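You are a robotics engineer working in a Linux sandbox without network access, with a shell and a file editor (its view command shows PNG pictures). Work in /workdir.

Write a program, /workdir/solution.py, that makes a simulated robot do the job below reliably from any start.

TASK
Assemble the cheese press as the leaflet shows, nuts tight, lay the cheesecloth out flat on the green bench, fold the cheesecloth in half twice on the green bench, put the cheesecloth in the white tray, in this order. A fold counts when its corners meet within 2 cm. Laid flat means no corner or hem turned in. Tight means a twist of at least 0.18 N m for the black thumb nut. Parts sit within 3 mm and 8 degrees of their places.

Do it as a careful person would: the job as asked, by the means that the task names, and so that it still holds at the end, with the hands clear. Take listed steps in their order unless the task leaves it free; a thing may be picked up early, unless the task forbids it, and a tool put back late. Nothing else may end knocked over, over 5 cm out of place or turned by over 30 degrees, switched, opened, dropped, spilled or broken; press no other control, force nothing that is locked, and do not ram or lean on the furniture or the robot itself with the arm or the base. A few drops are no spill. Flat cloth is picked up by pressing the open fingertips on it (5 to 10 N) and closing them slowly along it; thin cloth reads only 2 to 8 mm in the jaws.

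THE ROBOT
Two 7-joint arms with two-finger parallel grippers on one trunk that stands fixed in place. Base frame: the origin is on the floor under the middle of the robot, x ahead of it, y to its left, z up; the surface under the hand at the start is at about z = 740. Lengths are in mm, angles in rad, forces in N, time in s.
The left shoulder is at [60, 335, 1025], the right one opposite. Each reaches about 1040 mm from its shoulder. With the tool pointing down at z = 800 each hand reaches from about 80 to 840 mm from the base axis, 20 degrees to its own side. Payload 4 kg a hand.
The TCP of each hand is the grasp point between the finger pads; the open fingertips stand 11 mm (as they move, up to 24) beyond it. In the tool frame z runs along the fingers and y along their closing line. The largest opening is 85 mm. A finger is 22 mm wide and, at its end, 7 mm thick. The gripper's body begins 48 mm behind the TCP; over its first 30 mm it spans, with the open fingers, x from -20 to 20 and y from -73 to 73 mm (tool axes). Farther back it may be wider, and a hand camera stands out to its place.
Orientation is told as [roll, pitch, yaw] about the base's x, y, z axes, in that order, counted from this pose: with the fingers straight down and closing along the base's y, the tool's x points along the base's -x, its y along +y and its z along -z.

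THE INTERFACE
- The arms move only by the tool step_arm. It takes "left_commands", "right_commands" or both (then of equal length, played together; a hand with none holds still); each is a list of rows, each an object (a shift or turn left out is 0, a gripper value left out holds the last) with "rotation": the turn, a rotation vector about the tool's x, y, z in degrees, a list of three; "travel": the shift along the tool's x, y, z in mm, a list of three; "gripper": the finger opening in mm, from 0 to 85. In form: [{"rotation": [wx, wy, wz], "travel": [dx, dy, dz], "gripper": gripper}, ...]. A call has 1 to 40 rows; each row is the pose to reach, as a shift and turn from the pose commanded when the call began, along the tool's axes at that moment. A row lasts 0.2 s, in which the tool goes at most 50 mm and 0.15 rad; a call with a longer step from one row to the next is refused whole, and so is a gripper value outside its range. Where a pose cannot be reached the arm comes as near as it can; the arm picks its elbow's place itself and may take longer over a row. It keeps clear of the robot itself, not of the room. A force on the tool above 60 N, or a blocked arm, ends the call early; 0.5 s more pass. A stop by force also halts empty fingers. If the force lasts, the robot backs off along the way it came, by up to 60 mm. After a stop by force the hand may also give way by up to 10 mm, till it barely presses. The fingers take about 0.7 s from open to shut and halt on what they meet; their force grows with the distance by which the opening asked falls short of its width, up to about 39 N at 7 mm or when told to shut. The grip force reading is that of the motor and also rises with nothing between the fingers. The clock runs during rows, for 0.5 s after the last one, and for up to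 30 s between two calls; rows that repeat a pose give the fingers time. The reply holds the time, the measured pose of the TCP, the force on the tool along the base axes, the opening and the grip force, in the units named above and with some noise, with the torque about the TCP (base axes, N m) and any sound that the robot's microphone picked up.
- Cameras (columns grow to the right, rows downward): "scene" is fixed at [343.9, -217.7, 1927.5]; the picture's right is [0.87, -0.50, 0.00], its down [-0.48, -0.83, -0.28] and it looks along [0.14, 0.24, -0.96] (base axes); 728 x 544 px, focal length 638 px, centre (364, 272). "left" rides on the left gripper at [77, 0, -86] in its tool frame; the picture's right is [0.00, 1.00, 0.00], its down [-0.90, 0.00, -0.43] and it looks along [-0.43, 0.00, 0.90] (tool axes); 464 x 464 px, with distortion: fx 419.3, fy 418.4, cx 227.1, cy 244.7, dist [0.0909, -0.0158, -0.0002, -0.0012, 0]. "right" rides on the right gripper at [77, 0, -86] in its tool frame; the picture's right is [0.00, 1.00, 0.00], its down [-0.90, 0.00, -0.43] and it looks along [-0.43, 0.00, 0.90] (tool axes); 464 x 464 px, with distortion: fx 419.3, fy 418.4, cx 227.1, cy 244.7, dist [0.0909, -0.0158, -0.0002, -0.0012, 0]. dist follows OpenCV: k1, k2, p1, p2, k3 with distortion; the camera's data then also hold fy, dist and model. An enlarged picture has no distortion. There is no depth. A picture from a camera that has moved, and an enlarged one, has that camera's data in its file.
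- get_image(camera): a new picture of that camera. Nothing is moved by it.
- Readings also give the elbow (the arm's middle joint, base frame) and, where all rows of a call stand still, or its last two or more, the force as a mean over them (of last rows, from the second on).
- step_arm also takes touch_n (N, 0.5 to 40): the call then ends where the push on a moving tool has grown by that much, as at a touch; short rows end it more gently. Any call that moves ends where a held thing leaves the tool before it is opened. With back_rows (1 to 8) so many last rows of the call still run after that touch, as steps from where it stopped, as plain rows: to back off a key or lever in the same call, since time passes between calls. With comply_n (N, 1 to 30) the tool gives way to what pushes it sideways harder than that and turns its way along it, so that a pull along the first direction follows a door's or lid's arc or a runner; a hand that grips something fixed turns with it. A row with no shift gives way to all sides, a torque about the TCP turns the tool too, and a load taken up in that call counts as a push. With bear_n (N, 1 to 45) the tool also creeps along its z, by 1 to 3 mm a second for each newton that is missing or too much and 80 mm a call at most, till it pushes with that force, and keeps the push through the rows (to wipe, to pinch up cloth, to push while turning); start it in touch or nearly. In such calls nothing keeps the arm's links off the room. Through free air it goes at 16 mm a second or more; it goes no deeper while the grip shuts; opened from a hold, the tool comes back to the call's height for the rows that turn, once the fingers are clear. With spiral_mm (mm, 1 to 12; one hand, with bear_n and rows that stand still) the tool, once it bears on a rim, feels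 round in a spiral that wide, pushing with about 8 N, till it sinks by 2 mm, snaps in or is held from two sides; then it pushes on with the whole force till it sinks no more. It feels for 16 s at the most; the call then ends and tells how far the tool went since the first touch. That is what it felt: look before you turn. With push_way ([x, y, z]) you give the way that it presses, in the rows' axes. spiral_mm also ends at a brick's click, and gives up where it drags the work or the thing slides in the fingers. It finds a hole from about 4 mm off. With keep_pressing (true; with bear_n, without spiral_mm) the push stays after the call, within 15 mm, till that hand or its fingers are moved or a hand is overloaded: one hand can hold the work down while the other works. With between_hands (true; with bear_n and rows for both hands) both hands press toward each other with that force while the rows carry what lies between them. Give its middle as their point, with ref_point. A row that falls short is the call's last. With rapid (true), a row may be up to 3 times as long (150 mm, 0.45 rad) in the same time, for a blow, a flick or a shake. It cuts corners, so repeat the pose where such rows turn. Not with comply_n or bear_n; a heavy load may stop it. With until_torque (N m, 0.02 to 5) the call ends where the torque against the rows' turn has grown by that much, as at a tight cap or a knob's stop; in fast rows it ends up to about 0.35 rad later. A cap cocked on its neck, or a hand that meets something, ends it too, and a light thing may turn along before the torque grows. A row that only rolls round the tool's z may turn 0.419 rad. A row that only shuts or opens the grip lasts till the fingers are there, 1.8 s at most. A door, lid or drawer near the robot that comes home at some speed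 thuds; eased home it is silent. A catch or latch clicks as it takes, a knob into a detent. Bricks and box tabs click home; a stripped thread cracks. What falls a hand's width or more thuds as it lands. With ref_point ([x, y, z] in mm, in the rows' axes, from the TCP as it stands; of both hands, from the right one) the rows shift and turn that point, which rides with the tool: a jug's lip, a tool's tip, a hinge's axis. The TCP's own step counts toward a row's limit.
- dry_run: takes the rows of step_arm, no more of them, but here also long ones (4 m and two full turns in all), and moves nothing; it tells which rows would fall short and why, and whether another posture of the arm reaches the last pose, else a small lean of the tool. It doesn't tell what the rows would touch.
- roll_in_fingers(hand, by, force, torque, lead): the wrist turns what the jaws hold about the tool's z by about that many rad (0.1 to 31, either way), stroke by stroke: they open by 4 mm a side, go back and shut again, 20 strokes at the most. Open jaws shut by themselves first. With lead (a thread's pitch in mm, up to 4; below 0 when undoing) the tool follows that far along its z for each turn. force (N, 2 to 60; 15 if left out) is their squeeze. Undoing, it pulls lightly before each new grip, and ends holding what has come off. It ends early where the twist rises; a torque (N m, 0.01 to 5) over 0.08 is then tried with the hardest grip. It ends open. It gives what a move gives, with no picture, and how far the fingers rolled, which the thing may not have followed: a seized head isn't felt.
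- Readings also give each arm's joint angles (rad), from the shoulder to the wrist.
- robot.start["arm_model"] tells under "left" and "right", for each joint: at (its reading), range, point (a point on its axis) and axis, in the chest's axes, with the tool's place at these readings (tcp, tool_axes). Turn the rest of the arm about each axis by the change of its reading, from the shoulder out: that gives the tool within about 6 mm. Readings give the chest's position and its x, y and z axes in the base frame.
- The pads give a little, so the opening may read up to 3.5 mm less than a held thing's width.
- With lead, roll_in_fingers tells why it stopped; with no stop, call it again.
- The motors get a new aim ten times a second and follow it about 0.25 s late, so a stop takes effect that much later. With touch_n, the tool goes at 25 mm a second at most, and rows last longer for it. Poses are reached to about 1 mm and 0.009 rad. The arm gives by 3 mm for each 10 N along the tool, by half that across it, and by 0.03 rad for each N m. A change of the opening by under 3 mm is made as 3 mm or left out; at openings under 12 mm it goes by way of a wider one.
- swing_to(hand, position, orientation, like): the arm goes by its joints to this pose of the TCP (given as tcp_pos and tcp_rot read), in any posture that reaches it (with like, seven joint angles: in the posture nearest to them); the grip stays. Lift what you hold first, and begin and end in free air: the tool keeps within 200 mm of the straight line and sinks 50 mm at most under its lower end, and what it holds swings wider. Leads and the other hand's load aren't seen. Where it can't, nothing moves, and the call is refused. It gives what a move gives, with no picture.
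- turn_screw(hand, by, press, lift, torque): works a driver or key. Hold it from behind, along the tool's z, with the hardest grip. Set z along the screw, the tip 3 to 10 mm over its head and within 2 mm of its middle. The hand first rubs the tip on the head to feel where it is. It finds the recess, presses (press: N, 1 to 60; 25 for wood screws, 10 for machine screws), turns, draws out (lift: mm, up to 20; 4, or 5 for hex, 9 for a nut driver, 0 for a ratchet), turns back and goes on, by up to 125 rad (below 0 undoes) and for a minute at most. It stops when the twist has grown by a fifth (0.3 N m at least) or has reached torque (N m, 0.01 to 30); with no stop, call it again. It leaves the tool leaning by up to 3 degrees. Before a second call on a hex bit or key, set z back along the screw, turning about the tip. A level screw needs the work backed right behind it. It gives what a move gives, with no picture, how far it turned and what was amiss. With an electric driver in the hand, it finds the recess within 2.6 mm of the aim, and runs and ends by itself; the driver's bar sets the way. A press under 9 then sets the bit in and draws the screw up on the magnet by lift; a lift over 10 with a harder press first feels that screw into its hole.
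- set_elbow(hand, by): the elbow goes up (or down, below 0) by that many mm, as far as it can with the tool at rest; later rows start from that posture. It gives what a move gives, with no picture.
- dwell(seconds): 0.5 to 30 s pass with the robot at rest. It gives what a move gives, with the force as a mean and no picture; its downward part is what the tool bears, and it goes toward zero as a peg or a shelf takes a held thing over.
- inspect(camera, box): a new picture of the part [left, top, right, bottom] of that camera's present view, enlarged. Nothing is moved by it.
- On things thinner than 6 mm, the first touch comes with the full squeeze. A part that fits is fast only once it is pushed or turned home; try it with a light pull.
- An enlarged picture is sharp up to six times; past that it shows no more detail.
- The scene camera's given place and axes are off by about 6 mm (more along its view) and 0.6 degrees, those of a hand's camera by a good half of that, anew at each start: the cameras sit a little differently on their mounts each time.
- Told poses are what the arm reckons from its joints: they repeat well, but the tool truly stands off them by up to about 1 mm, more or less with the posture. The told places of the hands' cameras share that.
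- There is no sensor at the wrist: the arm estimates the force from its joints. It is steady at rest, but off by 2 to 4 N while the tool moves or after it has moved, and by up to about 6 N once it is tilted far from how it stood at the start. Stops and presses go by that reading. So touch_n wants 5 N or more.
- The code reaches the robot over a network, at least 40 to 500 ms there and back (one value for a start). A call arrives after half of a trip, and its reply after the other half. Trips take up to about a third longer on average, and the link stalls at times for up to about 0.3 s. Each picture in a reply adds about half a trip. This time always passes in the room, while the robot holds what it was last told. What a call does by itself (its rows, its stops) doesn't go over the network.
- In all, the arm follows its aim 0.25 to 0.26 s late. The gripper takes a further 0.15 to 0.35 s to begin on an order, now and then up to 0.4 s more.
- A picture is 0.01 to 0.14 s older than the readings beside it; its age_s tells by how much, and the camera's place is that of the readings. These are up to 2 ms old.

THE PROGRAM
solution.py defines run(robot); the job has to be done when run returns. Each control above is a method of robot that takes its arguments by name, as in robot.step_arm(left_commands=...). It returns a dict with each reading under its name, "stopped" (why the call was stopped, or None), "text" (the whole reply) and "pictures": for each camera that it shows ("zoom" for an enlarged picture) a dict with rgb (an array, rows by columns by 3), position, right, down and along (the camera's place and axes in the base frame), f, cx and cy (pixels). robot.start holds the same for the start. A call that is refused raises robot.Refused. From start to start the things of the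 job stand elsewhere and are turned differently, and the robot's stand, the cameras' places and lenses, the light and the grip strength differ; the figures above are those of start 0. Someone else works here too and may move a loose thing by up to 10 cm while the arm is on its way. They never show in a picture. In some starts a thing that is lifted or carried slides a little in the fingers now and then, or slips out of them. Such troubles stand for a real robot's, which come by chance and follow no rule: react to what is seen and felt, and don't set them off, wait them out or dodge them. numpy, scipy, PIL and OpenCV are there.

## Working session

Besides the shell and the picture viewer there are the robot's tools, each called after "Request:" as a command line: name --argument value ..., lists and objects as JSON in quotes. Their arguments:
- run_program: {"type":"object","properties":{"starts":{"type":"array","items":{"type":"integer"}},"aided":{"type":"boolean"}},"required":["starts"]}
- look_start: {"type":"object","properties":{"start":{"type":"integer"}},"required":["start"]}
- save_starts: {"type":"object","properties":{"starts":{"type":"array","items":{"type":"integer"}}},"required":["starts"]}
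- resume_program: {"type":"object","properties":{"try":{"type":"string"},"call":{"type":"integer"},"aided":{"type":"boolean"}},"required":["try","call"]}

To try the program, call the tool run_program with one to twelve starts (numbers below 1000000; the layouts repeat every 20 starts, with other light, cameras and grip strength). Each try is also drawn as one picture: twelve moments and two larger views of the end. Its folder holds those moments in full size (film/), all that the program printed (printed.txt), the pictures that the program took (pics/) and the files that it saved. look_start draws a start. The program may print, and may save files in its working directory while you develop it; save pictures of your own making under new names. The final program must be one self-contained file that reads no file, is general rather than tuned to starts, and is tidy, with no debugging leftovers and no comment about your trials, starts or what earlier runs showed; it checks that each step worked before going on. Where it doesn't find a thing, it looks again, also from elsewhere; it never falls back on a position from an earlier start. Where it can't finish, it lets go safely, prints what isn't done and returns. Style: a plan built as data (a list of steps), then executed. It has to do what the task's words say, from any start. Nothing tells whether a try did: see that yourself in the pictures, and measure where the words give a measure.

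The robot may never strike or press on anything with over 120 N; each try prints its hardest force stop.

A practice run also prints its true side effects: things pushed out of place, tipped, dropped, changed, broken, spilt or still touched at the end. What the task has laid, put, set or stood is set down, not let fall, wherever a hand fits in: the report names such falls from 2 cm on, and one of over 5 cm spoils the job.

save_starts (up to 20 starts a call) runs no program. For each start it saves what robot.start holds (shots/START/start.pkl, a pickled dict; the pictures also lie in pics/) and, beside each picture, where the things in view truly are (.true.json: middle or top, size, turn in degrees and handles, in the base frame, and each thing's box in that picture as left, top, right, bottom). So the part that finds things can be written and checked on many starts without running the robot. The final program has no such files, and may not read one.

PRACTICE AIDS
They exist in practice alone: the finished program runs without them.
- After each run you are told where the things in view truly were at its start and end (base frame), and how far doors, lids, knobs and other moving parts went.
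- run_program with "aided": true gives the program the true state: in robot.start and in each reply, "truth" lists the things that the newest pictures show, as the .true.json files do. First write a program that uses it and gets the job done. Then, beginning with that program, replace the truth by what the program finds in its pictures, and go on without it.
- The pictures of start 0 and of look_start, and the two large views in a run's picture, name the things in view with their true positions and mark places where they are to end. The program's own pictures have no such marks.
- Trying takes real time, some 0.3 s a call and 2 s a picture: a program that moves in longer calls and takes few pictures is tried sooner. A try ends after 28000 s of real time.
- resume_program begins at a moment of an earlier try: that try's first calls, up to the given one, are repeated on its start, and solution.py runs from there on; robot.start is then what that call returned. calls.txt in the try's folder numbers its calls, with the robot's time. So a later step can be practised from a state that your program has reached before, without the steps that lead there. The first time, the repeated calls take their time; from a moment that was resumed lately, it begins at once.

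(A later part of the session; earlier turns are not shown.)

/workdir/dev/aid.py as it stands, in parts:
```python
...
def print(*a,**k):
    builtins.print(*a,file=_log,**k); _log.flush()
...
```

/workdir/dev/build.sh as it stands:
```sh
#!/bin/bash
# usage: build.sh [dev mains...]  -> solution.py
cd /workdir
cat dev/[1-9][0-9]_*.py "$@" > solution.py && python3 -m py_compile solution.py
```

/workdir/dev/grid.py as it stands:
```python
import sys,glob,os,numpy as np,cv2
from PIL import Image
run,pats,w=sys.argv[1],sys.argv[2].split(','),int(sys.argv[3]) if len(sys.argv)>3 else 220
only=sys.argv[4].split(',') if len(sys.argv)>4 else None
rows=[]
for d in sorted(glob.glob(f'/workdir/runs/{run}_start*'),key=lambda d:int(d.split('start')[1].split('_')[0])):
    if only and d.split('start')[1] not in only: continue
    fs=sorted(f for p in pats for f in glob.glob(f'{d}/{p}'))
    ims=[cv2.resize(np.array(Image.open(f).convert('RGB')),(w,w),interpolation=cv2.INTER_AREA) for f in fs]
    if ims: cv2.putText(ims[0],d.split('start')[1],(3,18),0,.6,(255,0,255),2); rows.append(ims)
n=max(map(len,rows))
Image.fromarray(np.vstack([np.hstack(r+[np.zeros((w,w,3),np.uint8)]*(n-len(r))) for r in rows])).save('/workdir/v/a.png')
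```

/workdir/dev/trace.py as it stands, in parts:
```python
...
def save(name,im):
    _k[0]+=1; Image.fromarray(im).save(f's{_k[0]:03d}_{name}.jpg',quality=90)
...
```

```bash
cd /workdir; cat dev/10_core.py; cat dev/50_cloth.py
```

```text
"""Assemble the cheese press, then spread, fold and put away the cheesecloth.

Lengths are in mm and angles in rad, in the robot's base frame unless a name says otherwise.
"""
import math
from dataclasses import dataclass, field

import cv2
import numpy as np
from scipy import ndimage
from scipy.optimize import least_squares
from scipy.spatial.transform import Rotation

PI = math.pi
HANDS = ("left", "right")
SIDE = {"left": 1.0, "right": -1.0}
UP = np.array([0.0, 0.0, 1.0])
FINGERS_DOWN = np.diag([-1.0, 1.0, -1.0])
BENCH = 740.0
TRAVEL_Z = 975.0


class Trouble(Exception):
    """A step did not work out; it may be tried again."""


# ---------------------------------------------------------------- geometry

def vec(*values):
    return np.array(values, float)


def norm(v):
    return float(np.linalg.norm(v))


def unit(v):
    return np.asarray(v, float) / max(norm(v), 1e-9)


def at_height(point, z):
    return vec(point[0], point[1], z)


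def heading(v):
    return math.atan2(v[1], v[0])


def along(angle):
    return vec(math.cos(angle), math.sin(angle), 0.0)


def wrap(angle, period=2 * PI):
    return (angle + period / 2) % period - period / 2


def turned(rotvec):
    return Rotation.from_rotvec(rotvec).as_matrix()


def about_z(angle):
    return turned(UP * angle)


def rotvec_of(matrix):
    return Rotation.from_matrix(matrix).as_rotvec()


def swing(a, b):
    """The smallest rotation, as a vector, that takes direction a to direction b."""
    axis = np.cross(a, b)
    return unit(axis) * math.atan2(norm(axis), float(np.dot(a, b)))


@dataclass
class Frame:
    """A rigid placement: origin p, and the axes as the columns of R."""
    p: np.ndarray
    R: np.ndarray = field(default_factory=lambda: np.eye(3))

    def __matmul__(self, other):
        return Frame(self.p + self.R @ other.p, self.R @ other.R)

    def inverse(self):
        return Frame(-self.R.T @ self.p, self.R.T)

    def place(self, points):
        return np.asarray(points, float) @ self.R.T + self.p

    def local(self, points):
        return (np.asarray(points, float) - self.p) @ self.R

    def nudged(self, step):
        return Frame(self.p + step[:3], turned(step[3:6]) @ self.R)

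    @property
    def yaw(self):
        return heading(self.R[:, 0])

    @property
    def tilt(self):
        return math.acos(min(1.0, abs(self.R[2, 2])))


@dataclass
class Pose:
    """A tool pose. Its yaw is not wrapped: 0 and 2 pi are the two ends of the wrist's travel."""
    p: np.ndarray
    yaw: float = PI
    lean: np.ndarray = field(default_factory=lambda: np.zeros(3))

    @staticmethod
    def of(frame, near_yaw):
        lean = swing(-UP, frame.R[:, 2])
        yaw = heading((turned(-lean) @ frame.R @ FINGERS_DOWN)[:, 0])
        return Pose(frame.p.copy(), near_yaw + wrap(yaw - near_yaw), lean)

    @property
    def frame(self):
        return Frame(self.p, turned(self.lean) @ about_z(self.yaw) @ FINGERS_DOWN)

    def shifted(self, shift):
        return Pose(self.p + shift, self.yaw, self.lean)

    def at(self, z):
        return Pose(at_height(self.p, z), self.yaw, self.lean)

    def toward(self, other, share):
        return Pose(self.p + (other.p - self.p) * share, self.yaw + (other.yaw - self.yaw) * share,
                    self.lean + (other.lean - self.lean) * share)


def shoulder(hand):
    return vec(60.0, 335.0 * SIDE[hand], 1025.0)


def easy_yaw(hand, point):
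    """The yaw at which the wrist is in the middle of its travel over this point."""
    return PI + heading(point - shoulder(hand))


def nearest_yaw(yaw, wanted, period=2 * PI):
    return wanted + wrap(yaw - wanted, period)


def stretch(hand, pose):
    """How far the wrist is from the shoulder in this pose."""
    return norm(pose.p - 310 * pose.frame.R[:, 2] - shoulder(hand))


def within_reach(hand, pose):
    """The pose, leaning toward the shoulder or away from it as far as the arm needs."""
    inward = np.cross(UP, unit(at_height(shoulder(hand) - pose.p, 0)))
    way = inward if stretch(hand, pose) > 500 else -inward
    for angle in np.arange(0, 1.2, 0.02):
        leaning = Pose(pose.p, pose.yaw, pose.lean + way * angle)
        if 248 < stretch(hand, leaning) < 724:
            break
    return leaning


# ---------------------------------------------------------------- the arms

class Arms:
    """Moves the two arms in base-frame poses and keeps their latest readings."""

    def __init__(self, robot):
        self.robot = robot
        self.reading = robot.start
        self.aim = {}
        for hand in HANDS:
            self.resync(hand)

    def call(self, name, **arguments):
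        try:
            reply = getattr(self.robot, name)(**arguments)
        except self.robot.Refused as refusal:
            raise Trouble(f"{name} was refused: {refusal}") from refusal
        if "left_tcp_pos" in reply:
            self.reading = reply
        return reply

    def tool(self, hand):
        turn = Rotation.from_euler("xyz", self.reading[hand + "_tcp_rot"]).as_matrix()
        return Frame(vec(*self.reading[hand + "_tcp_pos"]), turn @ FINGERS_DOWN)

    def joints(self, hand):
        return vec(*self.reading[hand + "_joint angles"])

    def gap(self, hand):
        return float(self.reading[hand + "_finger_gap"])

    def force(self, hand):
        return vec(*self.reading.get(hand + "_mean force", self.reading[hand + "_ft_force"]))

    def resync(self, hand):
        """Takes the measured pose as the aim. The last joint tells how far the wrist is wound."""
        tool = self.tool(hand)
        self.aim[hand] = Pose.of(tool, easy_yaw(hand, tool.p) - SIDE[hand] * self.joints(hand)[6])

    def rows(self, hand, poses, grips=None):
        start = self.aim[hand].frame.inverse()
        rows = []
        for i, pose in enumerate(poses):
            step = start @ pose.frame
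            rows.append({"travel": step.p.tolist(), "rotation": np.degrees(rotvec_of(step.R)).tolist()})
            if grips is not None and grips[i] is not None:
                rows[-1]["gripper"] = float(grips[i])
        return rows

    def play(self, paths, grips=None, **options):
        """Runs one pose a row for each hand in paths. Returns why it was stopped, or None."""
        for first in range(0, len(next(iter(paths.values()))), 40):
            part = slice(first, first + 40)
            commands = {hand + "_commands": self.rows(hand, path[part], grips and grips[part])
                        for hand, path in paths.items()}
            reply = self.call("step_arm", **commands, **options)
            stopped = reply["stopped"] or ("out of reach" if "out of reach" in reply["text"] else None)
            for hand, path in paths.items():
                self.aim[hand] = path[part][-1]
                if stopped or "bear_n" in options:
                    self.resync(hand)
            if stopped:
                return stopped
        return None

    def trace(self, routes, speed):
        """Cuts routes (equally many way poses for each hand) into rows."""
        paths = {hand: [] for hand in routes}
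        here = {hand: self.aim[hand] for hand in routes}
        for goals in zip(*routes.values()):
            count = 1
            for hand, goal in zip(routes, goals):
                turn = abs(goal.yaw - here[hand].yaw) + norm(goal.lean - here[hand].lean)
                count = max(count, math.ceil(norm(goal.p - here[hand].p) / (0.2 * speed)), math.ceil(turn / 0.14))
            for hand, goal in zip(routes, goals):
                paths[hand] += [here[hand].toward(goal, (i + 1) / count) for i in range(count)]
                here[hand] = goal
        return paths

    def move_both(self, routes, speed=230.0, grip=None, rest=0, **options):
        paths = self.trace(routes, speed)
        paths = {hand: path + path[-1:] * rest for hand, path in paths.items()}
        count = len(next(iter(paths.values())))
        return self.play(paths, None if grip is None else [grip] * count, **options)

    def move(self, hand, *route, **options):
        return self.move_both({hand: route}, **options)

    def grip(self, hand, opening):
        return self.play({hand: [self.aim[hand]] * 2}, [opening] * 2)

    def settle(self, hand, pose):
        """Goes to the pose and takes out what the readings show of the remaining error."""
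        self.move(hand, pose, speed=100)
        for _ in range(3):
            tool, aim = Pose.of(self.tool(hand), pose.yaw), self.aim[hand]
            if norm((tool.p - pose.p)[:2]) < 0.3 and abs(tool.yaw - pose.yaw) < 0.003:
                return
            self.move(hand, Pose(aim.p + pose.p - tool.p, aim.yaw + pose.yaw - tool.yaw, aim.lean))

    def lower(self, hand, z, touch=7.0, speed=25.0):
        """Feels its way straight down to z. Returns how far above z it ended."""
        self.move(hand, self.aim[hand].at(z), speed=speed, touch_n=touch)
        return self.tool(hand).p[2] - z

    def press_down(self, paths, force, grips=None, **options):
        """Runs the paths while the hands push down with this force."""
        frame = self.aim[next(iter(paths))].frame
        return self.play(paths, grips, bear_n=force, push_way=(frame.R.T @ -UP).tolist(), **options)

    def crossing(self, hand, pose, height):
        """A route to the pose that goes up to this height, across and down."""
        here = self.aim[hand]
        top = [here.at(max(here.p[2], height)), pose.at(max(pose.p[2], height))]
        return [within_reach(hand, way) for way in top] + [pose]

    def travel(self, hand, pose, height=TRAVEL_Z, **options):
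        stopped = self.move(hand, *self.crossing(hand, pose, height), **options)
        if stopped and norm(self.tool(hand).p - pose.p) > 8:
            raise Trouble(f"the {hand} hand did not get through: {stopped}")

    def swing(self, hand, pose):
        """Goes to the pose by the joints, through free air, and ends with the elbow a little outward."""
        bearing = SIDE[hand] * heading(pose.p - shoulder(hand))
        twist = SIDE[hand] * (pose.yaw - easy_yaw(hand, pose.p))
        turn = Rotation.from_matrix(pose.frame.R @ FINGERS_DOWN).as_euler("xyz")
        self.call("swing_to", hand=hand, position=pose.p.tolist(), orientation=turn.tolist(),
                  like=[-bearing - 0.5, 0.6, -0.7, 1.4, 0.35, 1.3, -twist - 0.3])
        self.resync(hand)

    def park(self, **options):
        """Takes both arms out of the scene camera's way."""
        spots = {hand: Pose(vec(400, 620 * SIDE[hand], 1020), PI + 0.7 * SIDE[hand]) for hand in HANDS}
        routes = {hand: self.crossing(hand, spot, TRAVEL_Z) for hand, spot in spots.items()
                  if norm(self.aim[hand].p - spot.p) > 5}
        if routes:
            self.move_both(routes, **options)


# ---------------------------------------------------------------- the cloth: seeing it

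CLOTH = 310.0
CLOTH_TOP = BENCH + 3
CORNERS = ((1, -1), (1, 1), (-1, 1), (-1, -1))


@dataclass
class Sheet:
    """The cloth from above: its outline, and the rectangle that fits it, with x about away from the robot."""
    outline: np.ndarray
    frame: Frame
    size: np.ndarray

    @staticmethod
    def of(outline):
        yaw = wrap(math.radians(cv2.minAreaRect(outline[:, :2].astype(np.float32))[2]), PI / 2)
        frame = Frame(outline.mean(axis=0), about_z(yaw))
        for _ in range(3):
            local, turns, ends = frame.local(outline), [], []
            for axis in (0, 1):
                across = local[:, 1 - axis]
                middle = np.abs(across) < 0.8 * np.percentile(np.abs(across), 90)
                for side in (-1, 1):
                    edge = middle & (local[:, axis] * side > 0)
                    slope, end = np.polyfit(across[edge], local[edge, axis], 1)
                    turns.append((slope if axis else -slope, edge.sum()))
                    ends.append(end)
            ends = np.reshape(ends, (2, 2))
            turn = np.average([turn for turn, _ in turns], weights=[count ** 2.0 for _, count in turns])
            frame = frame @ Frame(vec(*ends.mean(axis=1), 0), about_z(turn))
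        return Sheet(outline, frame, ends[:, 1] - ends[:, 0])

    @property
    def corners(self):
        """Far right, far left, near left and near right."""
        local = self.frame.local(self.outline)[:, :2]
        return self.outline[[np.argmax(local @ signs) for signs in CORNERS]]

    @property
    def area(self):
        return cv2.contourArea(self.outline[:, :2].astype(np.float32))

    def span(self, axis, place):
        """The two ends of the cloth along one of its axes, on the line that is this far from its middle."""
        local = self.frame.local(self.outline)
        strip = np.abs(local[:, 1 - axis] - place) < 15
        return [self.frame.place(local[strip & (local[:, axis] * side > 0)].mean(axis=0)) for side in (-1, 1)]


def cloth_mask(view):
    tints = view.bench_tints(1.2)
    return cleaned((tints[..., 1] < -0.15) & (-tints[..., 1] > 0.62 * tints[..., 0]), 5)


def cloth_outline(view):
    for contour in contours_of(cloth_mask(view))[:1]:
        outline = view.on_level(contour, CLOTH_TOP)
        if cv2.contourArea(outline[:, :2].astype(np.float32)) > 0.1 * CLOTH ** 2:
            return outline
    raise Trouble("the cloth was not found")


def see_cloth(job):
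    rough = cloth_outline(job.survey())
    low, high = rough.min(axis=0), rough.max(axis=0)
    return Sheet.of(cloth_outline(job.zoom((low + high) / 2, *((high - low)[:2] / 2 + 30))))


# ---------------------------------------------------------------- the cloth: holding it

TIP = fingertip(0)


def tips_at(hand, point, yaw, lean=np.zeros(3)):
    """The pose in which the shut fingertips are at the point, leaning more if the arm needs that."""
    lean = within_reach(hand, Pose(point + turned(lean) @ UP * TIP, yaw, lean)).lean
    return Pose(point + turned(lean) @ UP * TIP, yaw, lean)


def by_hand(*stages):
    """Turns a list of poses for both hands into a route for each."""
    return {hand: [stage[hand] for stage in stages] for hand in stages[0]}


def raise_hands(job, height):
    arms = job.arms
    arms.move_both({hand: [within_reach(hand, arms.aim[hand].at(max(height, arms.aim[hand].p[2])))] for hand in HANDS})


def pinch(job, poses, opening, force, sweeps=None, step=6):
    """Presses the open fingers on the cloth and shuts them slowly.

    A hand with a sweep moves that way meanwhile, so that one finger stays put and the other scoops an edge up.
    """
    arms = job.arms
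    touch = {}
    for hand, pose in poses.items():
        lean = norm(pose.lean)
        touch[hand] = pose.shifted(UP * (11 * math.sin(lean) - (TIP - fingertip(opening)) * math.cos(lean)))
    arms.move_both({hand: [pose.shifted(UP * rise) for rise in (40, 8, 4, 1)] for hand, pose in touch.items()}, grip=opening)
    arms.play({hand: [arms.aim[hand]] * 4 for hand in poses}, bear_n=force)
    gaps = [*np.linspace(opening, 14, math.ceil((opening - 14) / step) + 1)[1:], 0, 0, 0, 0]
    paths = {}
    for hand in poses:
        start, sweep = arms.aim[hand], sweeps[hand] if sweeps else 0
        paths[hand] = [start.shifted(sweep * (opening - gap) / 2 + UP * 0.7 * (fingertip(gap + step) - fingertip(opening)))
                       for gap in gaps]
    arms.play(paths, gaps, bear_n=force)


def check_holding(job):
    for hand in HANDS:
        if not 1.2 < job.arms.gap(hand) < 16:
            raise Trouble(f"the {hand} hand does not hold the cloth")


def open_along(job, ways, opening):
    """Opens the fingers while each hand moves its way by half the opening."""
    arms = job.arms
    gaps = [*np.linspace(14, opening, math.ceil((opening - 14) / 8) + 1), opening]
    arms.play({hand: [arms.aim[hand].shifted(way * gap / 2) for gap in gaps] for hand, way in ways.items()}, gaps)


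# ---------------------------------------------------------------- the cloth: laying it out

CORNER_OPENING = 38.0
HEM_HALF = CLOTH / 2 - CORNER_OPENING + 2


def take_near_corners(job, sheet):
    """Scoops the two near corners up from the sides."""
    corners = dict(zip(HANDS, sheet.corners[2:]))
    hem = heading(corners["left"] - corners["right"]) - PI / 2
    poses, sweeps = {}, {}
    for hand, skew in zip(HANDS, (0.2, -0.2)):
        sweeps[hand] = along(hem + skew - SIDE[hand] * PI / 2)
        spot = corners[hand] + along(hem + skew) * 4 + sweeps[hand] * (CORNER_OPENING / 2 - 2)
        poses[hand] = tips_at(hand, at_height(spot, BENCH), nearest_yaw(hem + skew + PI, PI))
    job.arms.move_both({hand: [pose.at(TRAVEL_Z)] for hand, pose in poses.items()}, grip=CORNER_OPENING)
    pinch(job, poses, CORNER_OPENING, 7, sweeps)
    check_holding(job)


def spread_on(job, lane):
    """Lets the held cloth hang out, and draws it onto the lane from its far end."""
    def hem(x, z, lean=0.0, half=HEM_HALF):
        return {hand: tips_at(hand, lane.place(vec(x, half * SIDE[hand], z)), PI + lane.yaw, lane.R @ vec(0, -lean, 0))
                for hand in HANDS}

    arms = job.arms
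    near = lane.local(arms.aim["left"].p + arms.aim["right"].p - lane.p)[0] / 2
    arms.move_both({hand: [arms.aim[hand].at(800)] for hand in HANDS}, speed=100)
    arms.move_both(by_hand(hem(near + 40, 135, half=HEM_HALF - 5), hem(40, 320), hem(200, 320, 0.2)), speed=200, rest=1)
    check_holding(job)
    arms.move_both(by_hand(hem(200, 296, 0.2), hem(-20, 46), hem(-70, 13), hem(-121, 11)), speed=150, rest=1)
    arms.move_both(by_hand(hem(-126, 3)), speed=80)
    open_along(job, {hand: lane.R[:, 1] * SIDE[hand] for hand in HANDS}, 46)
    arms.play({hand: [arms.aim[hand].shifted(lane.R[:, 0] * -way) for way in (0, 0, 5, 10, 15, 20, 25)] for hand in HANDS}, bear_n=3)


# ---------------------------------------------------------------- the cloth: folding it

@dataclass
class Hold:
    """How the hands hold a crease: how far each is from its middle and leans outward, and how they face."""
    half: float
    splay: dict
    facing: dict

    def poses(self, middle, angle, roll=0.0):
        """Both hands' poses on a crease that runs at this angle from the right hand to the left, rolled about it."""
        poses = {}
        for hand in HANDS:
            out, yaw = along(angle) * SIDE[hand], angle + self.facing[hand]
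            turn = turned(along(angle) * roll) @ turned(np.cross(UP, out) * self.splay[hand]) @ about_z(yaw) @ FINGERS_DOWN
            level = Pose.of(Frame(middle, turn), yaw)
            poses[hand] = tips_at(hand, middle + out * self.half, level.yaw, level.lean)
        return poses


WIDE = Hold(122, {"left": 0.0, "right": 0.0}, {"left": 0.0, "right": PI})
NARROW = Hold(50, {"left": 0.3, "right": 0.2}, {"left": 0.0, "right": 0.0})


def lift_by_crease(job, hold, middle, angle, opening, force, step=6, sweep=np.zeros(3), taut=0):
    """Pinches the cloth across a line and lifts it till both halves hang down."""
    arms = job.arms
    poses = hold.poses(middle, angle)
    outside = {hand: pose.shifted(along(angle) * 50 * SIDE[hand]) for hand, pose in poses.items()}
    arms.move_both({hand: [within_reach(hand, outside[hand].at(960)), poses[hand].at(860)] for hand in HANDS}, grip=opening)
    pinch(job, poses, opening, force, dict.fromkeys(HANDS, sweep), step=step)
    check_holding(job)
    middle = middle + sweep * opening / 2
    hold.half += taut
    arms.move_both(by_hand(*(hold.poses(at_height(middle, BENCH + z), angle) for z in (25, 190))), speed=130)
    check_holding(job)


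def lay_down(job, hold, end, angle, way, depth, drag=50, roll=0.55, height=8, opening=30, clear=10):
    """Draws the hanging cloth down, hems first, till its crease is at end. way is +1 or -1 for the side it comes from."""
    ahead = along(angle - way * PI / 2)

    def crease(back, z, share=0.0):
        return hold.poses(end - ahead * (back + depth) + UP * z, angle, way * roll * share)

    arms, length = job.arms, CLOTH / 2 + 8 - depth
    arms.move_both(by_hand(crease(length + drag, 190)), speed=130, rest=2)
    check_holding(job)
    arms.move_both(by_hand(crease(length + drag, length + 15), crease(20 + 0.6 * drag, 45, 0.7),
                           crease(12, height + 4, 1), crease(0, height, 1)), speed=120, rest=1)
    open_along(job, dict.fromkeys(HANDS, ahead + UP * math.sin(roll)), opening)
    arms.move_both({hand: [arms.aim[hand].shifted(ahead * clear), within_reach(hand, arms.aim[hand].shifted(ahead * (clear + 10) + UP * 30))]
                    for hand in HANDS}, speed=100)
```

```bash
cd /workdir; cat dev/main_c16.py; cat dev/cs.sh; cat dev/aid.py; diff <(cat dev/[1-9][0-9]_*.py dev/aid.py dev/cdev.py dev/nip.py dev/main_r2.py) solution.py | head
```

```text
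def run(robot):
    job=Job(robot); g=job.arms; n=startno(); v=(n//20-1)%7
    f1,tr=[('F','E1'),('F','E3'),('F','E3top'),('F','E1'),('H','E1'),('H','E3'),('H','E3top')][v]; op=44
    print('V',f1,tr)
    tray=cheat_calibrate(job)
    try:
        s=see_cloth(job); elbows_out(job)
        lane=Frame(vec(490,35,BENCH))
        take_near_corners(job,s); spread_on(job,lane)
        s=see_cloth(job); K=truecorners(); print('flat',I(s.frame.local(K)[2:,:2].ravel())); elbows_out(job); Q(job)
        C,X,Y=axes(s); o=s.frame.yaw
        if f1=='F':
            held=scoop(job,{'left':Nip(C[1]-Y*16,o,-1),'right':Nip(C[0]+Y*16,o,1)},op,high=900)
            to={'left':Nip(C[2]-Y*12,o,-1),'right':Nip(C[3]+Y*14,o,1)}
            carry_over(job,held,moved(to,34),0,8); release(job,to); zs(job,'a'); pat(job,to); pat(job,moved(to,0,32))
        else:
            l,r=(np.mean(s.span(0,y),axis=0) for y in(122,-122)); a=(heading(l-r)+o+PI/2)/2; WIDE.half=128
            lift_by_crease(job,WIDE,at_height((l+r)/2,BENCH+2),a,48,8,taut=2)
            lay_down(job,WIDE,lane.place(vec(20,0,0)),PI/2,1,24,clear=14)
        s=see_cloth(job); K=truecorners(); print('F1',I(s.size),'miss',I(K[0]-K[3]),I(K[1]-K[2])); elbows_out(job)
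        C,X,Y=axes(s); o=s.frame.yaw-PI/2
        held=scoop(job,{'left':Nip(C[0]-X*20,o,1,.2),'right':Nip(C[3]+X*16,o,1,-.28)},op,8,5,high=900); zs(job,'b','right')
        to={'left':Nip(C[1]-X*20,o,1,.2),'right':Nip(C[2]+X*16,o,1,-.28)}
        carry_over(job,held,moved(to,34),0,13); release(job,to); zs(job,'c'); pat(job,to); zs(job,'c')
        s=report(job,'F2'); elbows_out(job)
        C,X,Y=axes(s); ty=wrap(tray.yaw,PI/2)+PI/2; t=along(ty)
        if tr=='E1':
            o=s.frame.yaw-PI/2
            held=scoop(job,{'left':Nip(C[3]+X*20,o,1,-.28),'right':Nip(C[0]-X*20,o,1,.2)},44,8,3,high=900); zs(job,'t')
        else:
            o=s.frame.yaw+PI/2
            held=scoop(job,{'left':Nip(C[2]+X*18,o,-1,-.2),'right':Nip(C[1]-X*20,o,-1,.28)},48 if tr=='E3' else 40,8,5 if tr=='E3' else -4,high=900); zs(job,'t','left')
        mid=(held['left'].point+held['right'].point)/2
        def st(m,turn,z): return {h:Nip(at_height(m,z)+about_z(turn)@(n.point-mid),o+turn,n.camera,n.splay).pose(h) for h,n in held.items()}
        turn=wrap(ty-o,PI)
        if tr=='E1':
            g.move_both(by_hand(st(mid-Y*10,0,755),st(tray.p+t*215,turn,755),st(tray.p+t*135,turn,785),st(tray.p+t*0,turn,785),st(tray.p-t*50,turn,755)),speed=80); check_holding(job)
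            open_along(job,dict.fromkeys(HANDS,-t),36)
        else:
            g.move_both(by_hand(st(mid-Y*5,0,770),st(mid-Y*60,0,925)),speed=110); check_holding(job)
            g.move_both(by_hand(st(tray.p-t*95,turn,925)),speed=130,rest=2); check_holding(job); zs(job,'t','left')
            g.move_both(by_hand(st(tray.p-t*95,turn,875),st(tray.p+t*0,turn,785),st(tray.p+t*45,turn,754)),speed=100,rest=1)
            open_along(job,dict.fromkeys(HANDS,t),40)
        raise_hands(job,850)
        report(job,'TRAY')
    except Trouble as t:
        print('TROUBLE',t); g.move_both({h:[g.aim[h]]*3 for h in HANDS},grip=40); job.survey()
#!/bin/bash
for d in $(ls -d /workdir/runs/$1* | sort -V); do echo "## $(basename $d) $(grep -v '   cloth' $d/log.txt | grep -v 'stops so far[^|]*$' | cut -c1-${2:-130} | tr '\n' ';' | sed 's/  */ /g; s/, /,/g') $(grep -A12 Traceback $d/printed.txt | tail -4)"; done
import pickle
from PIL import Image
np.set_printoptions(precision=1,suppress=True,linewidth=200)
def proj(c,P):
    d=np.asarray(P,float)-c['position']; z=d@c['along']
    return np.stack([c['cx']+c['f']*(d@c['right'])/z,c['cy']+c['f']*(d@c['down'])/z],-1)
def things(T):
    if isinstance(T,dict): T=T.get('scene',T)
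    if isinstance(T,dict): T=T['things']
    return T
def thing(r,n):
    return [t for t in things(r['truth']) if t['name']==n]
_k=[0]
def snap(g,name,c,half=220,z=760):
    sc=g.robot.start['pictures']['scene'] if 'scene' in g.robot.start['pictures'] else SC[0]
    P=np.array([[c[0]+a*half,c[1]+b*half,z] for a in(-1,1) for b in(-1,1)]); u=proj(sc,P)
    box=np.clip([*u.min(0),*u.max(0)],0,[728,544,728,544])
    r=g.call('inspect',camera='scene',box=[int(x) for x in box])
    _k[0]+=1; Image.fromarray(r['pictures']['zoom']['rgb']).save(f's{_k[0]:02d}_{name}.png')
    return r
SC=[None]
def hsnap(g,name,h):
    r=g.call('get_image',camera=h)
    _k[0]+=1; Image.fromarray(r['pictures'][h]['rgb']).save(f's{_k[0]:02d}_{name}.png')
    return r
def state(g,tag,hands=HANDS):
    print(tag,'t',g.reading['time_s'],*[f"{h[0]}: {g.tool(h).p} F{g.force(h)} gap {g.gap(h)} grip {g.reading[h+'_grasp_force']}" for h in hands], g.reading['stopped'] or '')
import os,re
def startno():
    m=re.search(r'start(\d+)',os.getcwd()); return int(m.group(1)) if m else -1
def cloth(r):
    c=thing(r,'cheesecloth')
    if not c: print('no cloth'); return None
    c=c[0]; print('   cloth',np.array(c['own_corners']).astype(int).tolist(),'top',c['top_z'],'open',c['lies_open']); return np.array(c['own_corners'])
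import builtins
_log=open('log.txt','a')
def print(*a,**k):
    builtins.print(*a,file=_log,**k); _log.flush()
_call=Arms.call
def _logged(self,name,**k):
    try: r=_call(self,name,**k)
    except Trouble as e:
        print('  !!',e); raise
    self.ncall=getattr(self,'ncall',0)+1
    if 'left_tcp_pos' in r:
        extra=[l for l in r['text'].split('\n') if not re.match(r'(left_|right_|chest|time_s|(left|right) joints allow)',l)]
        extra=[l.split('; the commanded')[0] for l in extra if 'as much as was asked' not in l and 'amount asked' not in l and not l.startswith('picture')]
        if extra: print(f'  #{self.ncall} {name}:',' | '.join(extra)[:400])
        if any('short' in l for l in extra): print('     q',np.array(r['left_joint angles']).round(2).tolist(),np.array(r['right_joint angles']).round(2).tolist())
    return r
Arms.call=_logged
```

Request:
resume_program --try "032_start155" --call 51 --aided true

```text
start 155: the program crashed; ended at 108 s after 3 calls; force stops 0; side effects: none; picture: runs/033_start155/film.png
truly, at the start (base frame, mm): cheese press base middle [602.0, 333.0, 810.0], turned 13.0 degrees; cheese hoop middle [368.0, 473.0, 775.0], turned 126.0 degrees; wooden follower middle [390.0, 350.0, 784.0], turned -90.0 degrees; press bar middle [280.0, 410.0, 766.0], turned -90.0 degrees; black thumb nut middle [455.0, 239.0, 753.0], turned 79.0 degrees; black thumb nut middle [401.0, 242.0, 757.0], turned 103.0 degrees; cheesecloth middle [404.0, 48.0, 749.0], its own corners [[528.0, -50.0, 741.0], [552.0, 120.0, 741.0], [261.0, 140.0, 741.0], [279.0, -79.0, 741.0]], 58% lying open; green bench top [613.0, -70.0, 740.0], turned -90.0 degrees; cloth tray top [527.0, -281.0, 744.0], turned -94.0 degrees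; press parts board middle [350.0, 375.0, 748.0], turned -90.0 degrees; white tray middle [527.0, -281.0, 755.0], turned -94.0 degrees
truly, at the end (base frame, mm): cheese press base middle [602.0, 333.0, 810.0], turned 13.0 degrees; cheese hoop middle [368.0, 473.0, 775.0], turned 126.0 degrees; wooden follower middle [390.0, 350.0, 784.0], turned -90.0 degrees; press bar middle [280.0, 410.0, 766.0], turned -90.0 degrees; black thumb nut middle [455.0, 239.0, 753.0], turned 79.0 degrees; black thumb nut middle [401.0, 242.0, 757.0], turned 103.0 degrees; cheesecloth middle [422.0, 127.0, 744.0], its own corners [[338.0, 190.0, 751.0], [347.0, 188.0, 741.0], [345.0, 200.0, 741.0], [338.0, 196.0, 754.0]], 27% lying open; green bench top [613.0, -70.0, 740.0], turned -90.0 degrees; cloth tray top [527.0, -281.0, 744.0], turned -94.0 degrees; brown shorts middle [611.0, -532.0, 772.0], its own corners (two of the hem, then the upper outer ends) [[568.0, -493.0, 741.0], [588.0, -600.0, 741.0], [616.0, -611.0, 763.0], [525.0, -500.0, 741.0]], the middle of its top edge [624.0, -612.0, 791.0], 21% lying open; press parts board middle [350.0, 375.0, 748.0], turned -90.0 degrees
Traceback (most recent call last):
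  File "solution.py", line 1634, in run
    job.survey(); g.robot.start['truth']=LAST[0]['truth']; tray=cheat_calibrate(job)
                                                                ~~~~~~~~~~~~~~~^^^^^
  File "solution.py", line 1473, in cheat_calibrate
    t=thing(job.arms.robot.start,name)[0]; seen=find_from_afar(v,kind,vec(*t['centre']),60)[0]
      ~~~~~~~~~~~~~~~~~~~~~~~~~~~~~~~~^^^
IndexError: list index out of range
```

View /workdir/runs/033_start155/film.png

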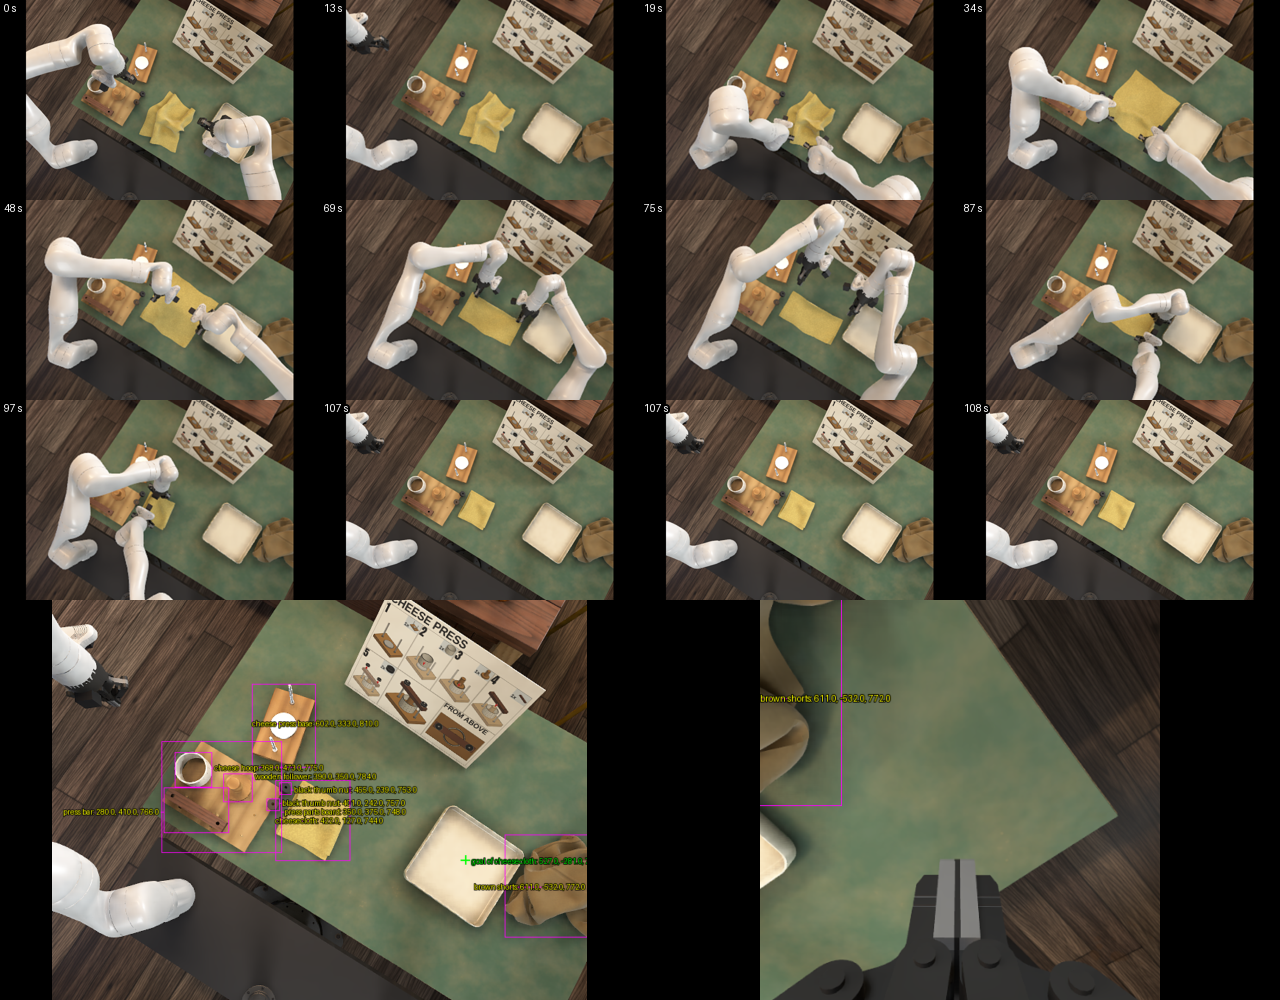

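```bash
cd /workdir; cat runs/033_start155/log.txt; ls runs/033_start155/pics; cat dev/35_job.py
```

```text
V E1 50 0.07
067_zoom.json
067_zoom.png
068_scene.json
068_scene.png
069_scene.json
069_scene.png
070_scene.json
070_scene.png


# ---------------------------------------------------------------- what the robot knows

class Job:
    """The arms, the cameras and what has been found so far."""

    def __init__(self, robot):
        self.arms = Arms(robot)
        self.scene = View(self.arms.call("get_image", camera="scene")["pictures"]["scene"])
        self.mounts = {camera: np.zeros(6) for camera in ("scene", *HANDS)}
        self.landmarks = []
        self.overview = None
        self.base = None
        self.fitted = []
        self.loose_nuts = []
        self.carried = None
        self.wound = {-ROD_X: 0.0, ROD_X: 0.0}

    def look(self, hand):
        picture = self.arms.call("get_image", camera=hand)["pictures"][hand]
        return View(picture, self.mounts[hand], [(fingers(self.arms.gap(hand)), self.arms.tool(hand))])

    def zoom(self, centre, half_x, half_y):
        """An enlarged scene picture of this part of the bench."""
        corners = [at_height(centre, BENCH + 20) + vec(a * half_x, b * half_y, 0) for a in (-1, 1) for b in (-1, 1)]
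        pixels = self.scene.pixels(np.array(corners))
        box = np.clip([*pixels.min(0), *pixels.max(0)], 0, [*self.scene.size] * 2)
        reply = self.arms.call("inspect", camera="scene", box=[int(value) for value in box])
        return View(reply["pictures"]["zoom"], self.mounts["scene"])

    def survey(self):
        """Parks the arms and takes a picture of the whole bench."""
        self.arms.park()
        self.overview = View(self.arms.call("get_image", camera="scene")["pictures"]["scene"], self.mounts["scene"])
        return self.overview

    def add_landmark(self, seen, true):
        """Corrects the scene camera by a point that it showed at seen and a hand's camera at true."""
        self.scene.remount(self.mounts["scene"])
        self.landmarks.append((self.scene.pixels(seen), true))
        pixels, points = (np.array(part) for part in zip(*self.landmarks))

        def misses(mount):
            self.scene.remount(mount)
            return np.r_[(self.scene.pixels(points) - pixels).ravel() / 0.7, mount / (2 * MOUNT_DOUBT)]

        self.mounts["scene"] = least_squares(misses, np.zeros(6), x_scale=MOUNT_DOUBT, loss="soft_l1").x
        self.scene.remount(self.mounts["scene"])

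    def free_spot(self, footprint):
        """A level frame on bare bench in the left hand's easy reach, with room for these (x, radius) discs."""
        step = 5.0
        ground = np.stack(np.meshgrid(np.arange(200, 850, step), np.arange(-250, 600, step), BENCH, indexing="ij"), -1)[:, :, 0]
        pixels = self.overview.pixels(ground)
        tints = sample(self.overview.bench_tints(2.0), pixels)
        bare = (tints[..., 0] < 0.17) & (np.abs(tints[..., 1] + 0.02) < 0.1) & self.overview.shows(pixels)
        room = ndimage.distance_transform_edt(np.pad(cleaned(bare), 1))[1:-1, 1:-1] * step
        distance = np.linalg.norm((ground - shoulder("left"))[..., :2], axis=-1)
        awkward = 0.5 * np.maximum(np.abs(distance - 470) - 170, 0) + 0.01 * distance
        for rod in rods_of(self.base):
            awkward += np.maximum(125 - np.linalg.norm(ground - rod, axis=-1), 0)
        choices = []
        for yaw in np.arange(12) * PI / 12:
            spare = np.min([ndimage.shift(room, -along(yaw)[:2] * x / step, order=0) - radius for x, radius in footprint], axis=0)
            rating = np.minimum(spare, 20) - awkward
            choices.append((rating.max(), ground.reshape(-1, 3)[rating.argmax()], yaw))
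        _, place, yaw = max(choices, key=lambda choice: choice[0])
        return Frame(place, about_z(yaw))
```

```bash
cd /workdir; grep -l tray runs/032_start155/pics/*.true.json 2>/dev/null | head -2; python3 - <<'E'
import json,glob
f=sorted(glob.glob('/workdir/shots/15/pics/*scene*.true.json'))[0]
T=json.load(open(f)); T=T if isinstance(T,list) else T.get('things',T)
for t in T:
    if 'tray' in t['name']: print(t)
E
sed -i "s/t=thing(job.arms.robot.start,name)\[0\]; /t=(thing(job.arms.robot.start,name) or thing(job.arms.robot.start,'cloth tray'))[0]; t={**t,'centre':t.get('centre',t.get('top'))}; /" dev/cdev.py; echo 0 > dev/counter; dev/build.sh dev/aid.py dev/cdev.py dev/nip.py dev/main_r2.py
```

```text
{'name': 'cloth tray', 'top': [527.0, -281.0, 744.0], 'size': [234.0, 234.0], 'yaw': -94.0}
{'name': 'white tray', 'centre': [527.0, -281.0, 755.0], 'size': [240.0, 240.0, 30.0], 'yaw': -94.0, 'tilt': 0, 'foot_top_z': [740.0, 770.0], 'box': [532, 333, 648, 541]}
```

Request:
resume_program --try "032_start155" --call 51 --aided true

```text
start 155: the program ran to its end; ended at 182 s after 36 calls; force stops 0; side effects: none; picture: runs/034_start155/film.png
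truly, at the start (base frame, mm): cheese press base middle [602.0, 333.0, 810.0], turned 13.0 degrees; cheese hoop middle [368.0, 473.0, 775.0], turned 126.0 degrees; wooden follower middle [390.0, 350.0, 784.0], turned -90.0 degrees; press bar middle [280.0, 410.0, 766.0], turned -90.0 degrees; black thumb nut middle [455.0, 239.0, 753.0], turned 79.0 degrees; black thumb nut middle [401.0, 242.0, 757.0], turned 103.0 degrees; cheesecloth middle [404.0, 48.0, 749.0], its own corners [[528.0, -50.0, 741.0], [552.0, 120.0, 741.0], [261.0, 140.0, 741.0], [279.0, -79.0, 741.0]], 58% lying open; green bench top [613.0, -70.0, 740.0], turned -90.0 degrees; cloth tray top [527.0, -281.0, 744.0], turned -94.0 degrees; press parts board middle [350.0, 375.0, 748.0], turned -90.0 degrees; white tray middle [527.0, -281.0, 755.0], turned -94.0 degrees
truly, at the end (base frame, mm): cheese press base middle [602.0, 333.0, 810.0], turned 13.0 degrees; cheese hoop middle [368.0, 473.0, 775.0], turned 126.0 degrees; wooden follower middle [390.0, 350.0, 784.0], turned -90.0 degrees; press bar middle [280.0, 410.0, 766.0], turned -90.0 degrees; black thumb nut middle [455.0, 239.0, 753.0], turned 79.0 degrees; black thumb nut middle [401.0, 242.0, 757.0], turned 103.0 degrees; cheesecloth middle [533.0, -278.0, 747.0], its own corners [[451.0, -217.0, 755.0], [479.0, -186.0, 745.0], [476.0, -183.0, 745.0], [465.0, -203.0, 756.0]], 28% lying open; green bench top [613.0, -70.0, 740.0], turned -90.0 degrees; cloth tray top [527.0, -281.0, 744.0], turned -94.0 degrees; brown shorts middle [611.0, -532.0, 772.0], its own corners (two of the hem, then the upper outer ends) [[568.0, -493.0, 741.0], [588.0, -600.0, 741.0], [616.0, -611.0, 763.0], [525.0, -500.0, 741.0]], the middle of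 its top edge [624.0, -612.0, 791.0], 21% lying open; press parts board middle [350.0, 375.0, 748.0], turned -90.0 degrees
```

```bash
cd /workdir; dev/cs.sh 034 200; python3 dev/grid.py 034 's0*' 250
```

```text
## 034_start155 V E1 50 0.07;F2 [162,157] SPREAD 12 x [-4,5,3,-4] y [-4,-6,6,2] z [11,1,1,14]; z 4 765.8 [ 0. -0.2 3. ]; z 10 765.6 [-2. -1.8 9.6]; z 4 763.4 [-0.7 0.2 3.5]; z 10 763.4 [-2.2 -1.2 9.5]; g 2.7 9.2; g 2.7 3.1;H [-79,-54,-58,-65] [6,-10,-10,10] [-105,-144,-142,-118]; #28 step_arm: left hand out of reach,approached as far as the arm can: row 14 (row 14: the arm would meet the other arm; short by 6.0 mm and 0.0 rad); q [0.84,0.74,-0.3,1.18,0.48,1.13,-1.18] [0.28,0.82,0.02,0.96,-0.08,1.56,-0.31]; g 2.7 3.1;TRAY [163,164] SPREAD 42 x [-17,11,8,-3] y [-20,11,14,-6] z [15,5,5,16]; 
```

View /workdir/v/a.png

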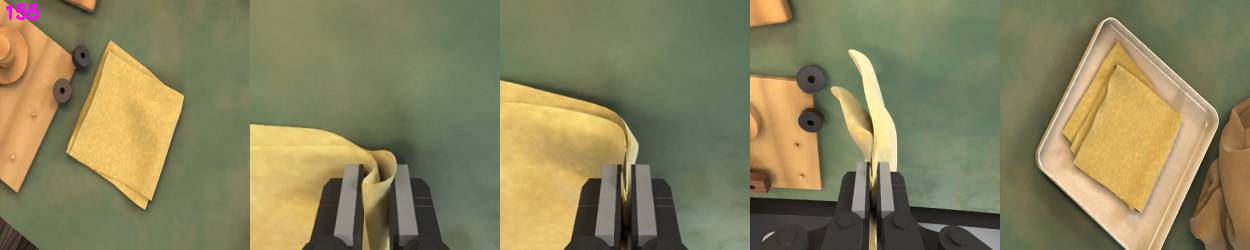

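Request:
resume_program --try "032_start155" --call 51 --aided true

```text
start 155: the program ran to its end; ended at 152 s after 25 calls; force stops 0; side effects: none; picture: runs/035_start155/film.png
truly, at the start (base frame, mm): cheese press base middle [602.0, 333.0, 810.0], turned 13.0 degrees; cheese hoop middle [368.0, 473.0, 775.0], turned 126.0 degrees; wooden follower middle [390.0, 350.0, 784.0], turned -90.0 degrees; press bar middle [280.0, 410.0, 766.0], turned -90.0 degrees; black thumb nut middle [455.0, 239.0, 753.0], turned 79.0 degrees; black thumb nut middle [401.0, 242.0, 757.0], turned 103.0 degrees; cheesecloth middle [404.0, 48.0, 749.0], its own corners [[528.0, -50.0, 741.0], [552.0, 120.0, 741.0], [261.0, 140.0, 741.0], [279.0, -79.0, 741.0]], 58% lying open; green bench top [613.0, -70.0, 740.0], turned -90.0 degrees; cloth tray top [527.0, -281.0, 744.0], turned -94.0 degrees; press parts board middle [350.0, 375.0, 748.0], turned -90.0 degrees; white tray middle [527.0, -281.0, 755.0], turned -94.0 degrees
truly, at the end (base frame, mm): cheese press base middle [602.0, 333.0, 810.0], turned 13.0 degrees; cheese hoop middle [368.0, 473.0, 775.0], turned 126.0 degrees; wooden follower middle [390.0, 350.0, 784.0], turned -90.0 degrees; press bar middle [280.0, 410.0, 766.0], turned -90.0 degrees; black thumb nut middle [455.0, 239.0, 753.0], turned 79.0 degrees; black thumb nut middle [401.0, 242.0, 757.0], turned 103.0 degrees; cheesecloth middle [533.0, -284.0, 750.0], its own corners [[451.0, -204.0, 747.0], [544.0, -316.0, 744.0], [464.0, -203.0, 745.0], [453.0, -202.0, 746.0]], 26% lying open; green bench top [613.0, -70.0, 740.0], turned -90.0 degrees; cloth tray top [527.0, -281.0, 744.0], turned -94.0 degrees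; brown shorts middle [611.0, -532.0, 772.0], its own corners (two of the hem, then the upper outer ends) [[568.0, -493.0, 741.0], [588.0, -600.0, 741.0], [616.0, -611.0, 763.0], [525.0, -500.0, 741.0]], the middle of its top edge [624.0, -612.0, 791.0], 21% lying open; press parts board middle [350.0, 375.0, 748.0], turned -90.0 degrees
```

Request:
resume_program --try "032_start155" --call 51 --aided true

```text
start 155: the program ran to its end; ended at 158 s after 25 calls; force stops 0; side effects: none; picture: runs/036_start155/film.png
truly, at the start (base frame, mm): cheese press base middle [602.0, 333.0, 810.0], turned 13.0 degrees; cheese hoop middle [368.0, 473.0, 775.0], turned 126.0 degrees; wooden follower middle [390.0, 350.0, 784.0], turned -90.0 degrees; press bar middle [280.0, 410.0, 766.0], turned -90.0 degrees; black thumb nut middle [455.0, 239.0, 753.0], turned 79.0 degrees; black thumb nut middle [401.0, 242.0, 757.0], turned 103.0 degrees; cheesecloth middle [404.0, 48.0, 749.0], its own corners [[528.0, -50.0, 741.0], [552.0, 120.0, 741.0], [261.0, 140.0, 741.0], [279.0, -79.0, 741.0]], 58% lying open; green bench top [613.0, -70.0, 740.0], turned -90.0 degrees; cloth tray top [527.0, -281.0, 744.0], turned -94.0 degrees; press parts board middle [350.0, 375.0, 748.0], turned -90.0 degrees; white tray middle [527.0, -281.0, 755.0], turned -94.0 degrees
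truly, at the end (base frame, mm): cheese press base middle [602.0, 333.0, 810.0], turned 13.0 degrees; cheese hoop middle [368.0, 473.0, 775.0], turned 126.0 degrees; wooden follower middle [390.0, 350.0, 784.0], turned -90.0 degrees; press bar middle [280.0, 410.0, 766.0], turned -90.0 degrees; black thumb nut middle [455.0, 239.0, 753.0], turned 79.0 degrees; black thumb nut middle [401.0, 242.0, 757.0], turned 103.0 degrees; cheesecloth middle [529.0, -288.0, 748.0], its own corners [[440.0, -351.0, 755.0], [462.0, -350.0, 745.0], [446.0, -352.0, 745.0], [439.0, -349.0, 755.0]], 25% lying open; green bench top [613.0, -70.0, 740.0], turned -90.0 degrees; cloth tray top [527.0, -281.0, 744.0], turned -94.0 degrees; brown shorts middle [611.0, -532.0, 772.0], its own corners (two of the hem, then the upper outer ends) [[568.0, -493.0, 741.0], [588.0, -600.0, 741.0], [616.0, -611.0, 763.0], [525.0, -500.0, 741.0]], the middle of its top edge [624.0, -612.0, 791.0], 21% lying open; press parts board middle [350.0, 375.0, 748.0], turned -90.0 degrees
```

```bash
cd /workdir; dev/cs.sh 03[56] 160; python3 dev/grid.py '03[56]' 's0*' 250
```

```text
## 035_start155 V E3 50 0.07;F2 [162,157] SPREAD 12 x [-4,5,3,-4] y [-4,-6,6,2] z [11,1,1,14]; g 12.4 4.4; g 12.0 4.4;H [-82,44,-70,-80] [-10,17,-4,1] [28,-89,-5,11]; #17 step_arm: left hand out of reach,approached as far as the arm can: row 19 (row 19: the arm would meet the other arm; short by 21.0 mm and 0.017 rad); q [1.18,0.99,0.2,0.68,0.02,1.11,-1.04] [0.0,0.83,0.24,0.97,-0.14,1.64,0.12]; g 12.0 4.4; #21 step_arm: left hand out of reach,approached as far as the arm can: row 1 (row 1: the arm would meet the other arm; short by 28.0 mm and 0.0 rad); q [1.08,0.95,0.17,0.94,0.02,1.14,-0.92] [0.23,0.91,0.18,0.96,-0.19,1.56,-0.14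];TRAY [163,153] SPREAD 146 x [-27,66,-14,-25] y [27,-85,28,29] z [7,4,5,6]; 
## 036_start155 V E2 50 0.07;F2 [162,157] SPREAD 12 x [-4,5,3,-4] y [-4,-6,6,2] z [11,1,1,14]; g 4.4 3.1; g 4.4 3.1;H [-51,-38,-33,-52] [57,38,48,56] [-114,-122,-126,-118]; g 4.0 2.7;TRAY [156,148] SPREAD 23 x [-7,15,-1,-8] y [0,0,-2,2] z [15,5,5,15]; 
```

View /workdir/v/a.png

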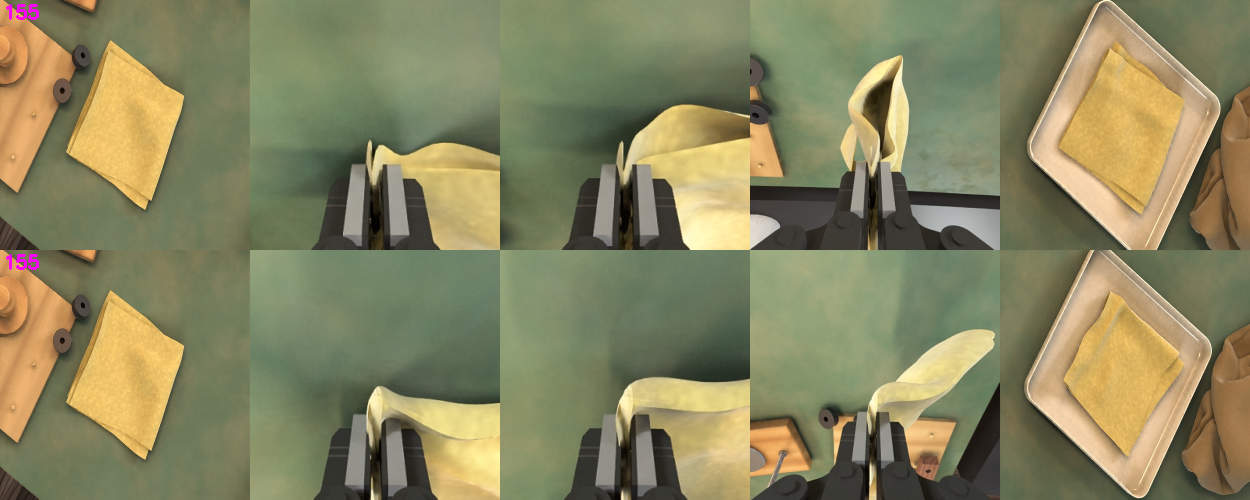

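```bash
cd /workdir; ls runs/036_start155/ runs/036_start155/pics | head -40; python3 - <<'E'
from PIL import Image
import glob
a=Image.open(sorted(glob.glob('/workdir/runs/036_start155/s0*'))[-1]); b=Image.open(sorted(glob.glob('/workdir/runs/036_start155/s0*'))[-2]); print(a.size,b.size)
c=Image.new('RGB',(a.width+b.width,max(a.height,b.height))); c.paste(a,(0,0)); c.paste(b,(a.width,0)); c.save('/workdir/v/a.png')
E
```

```text
runs/036_start155/:
calls.txt
film
film.png
log.txt
pics
printed.txt
s01_z.png
s02_t.png
s03_t.png
s04_hright.png
s05_z.png
solution.py

runs/036_start155/pics:
068_zoom.json
068_zoom.png
069_scene.json
069_scene.png
070_scene.json
070_scene.png
071_scene.json
071_scene.png
072_scene.json
072_scene.png
073_zoom.json
073_zoom.png
082_right.json
082_right.png
084_right.json
084_right.png
087_right.json
087_right.png
097_scene.json
097_scene.png
098_zoom.json
098_zoom.png
(728, 544) (464, 464)
```

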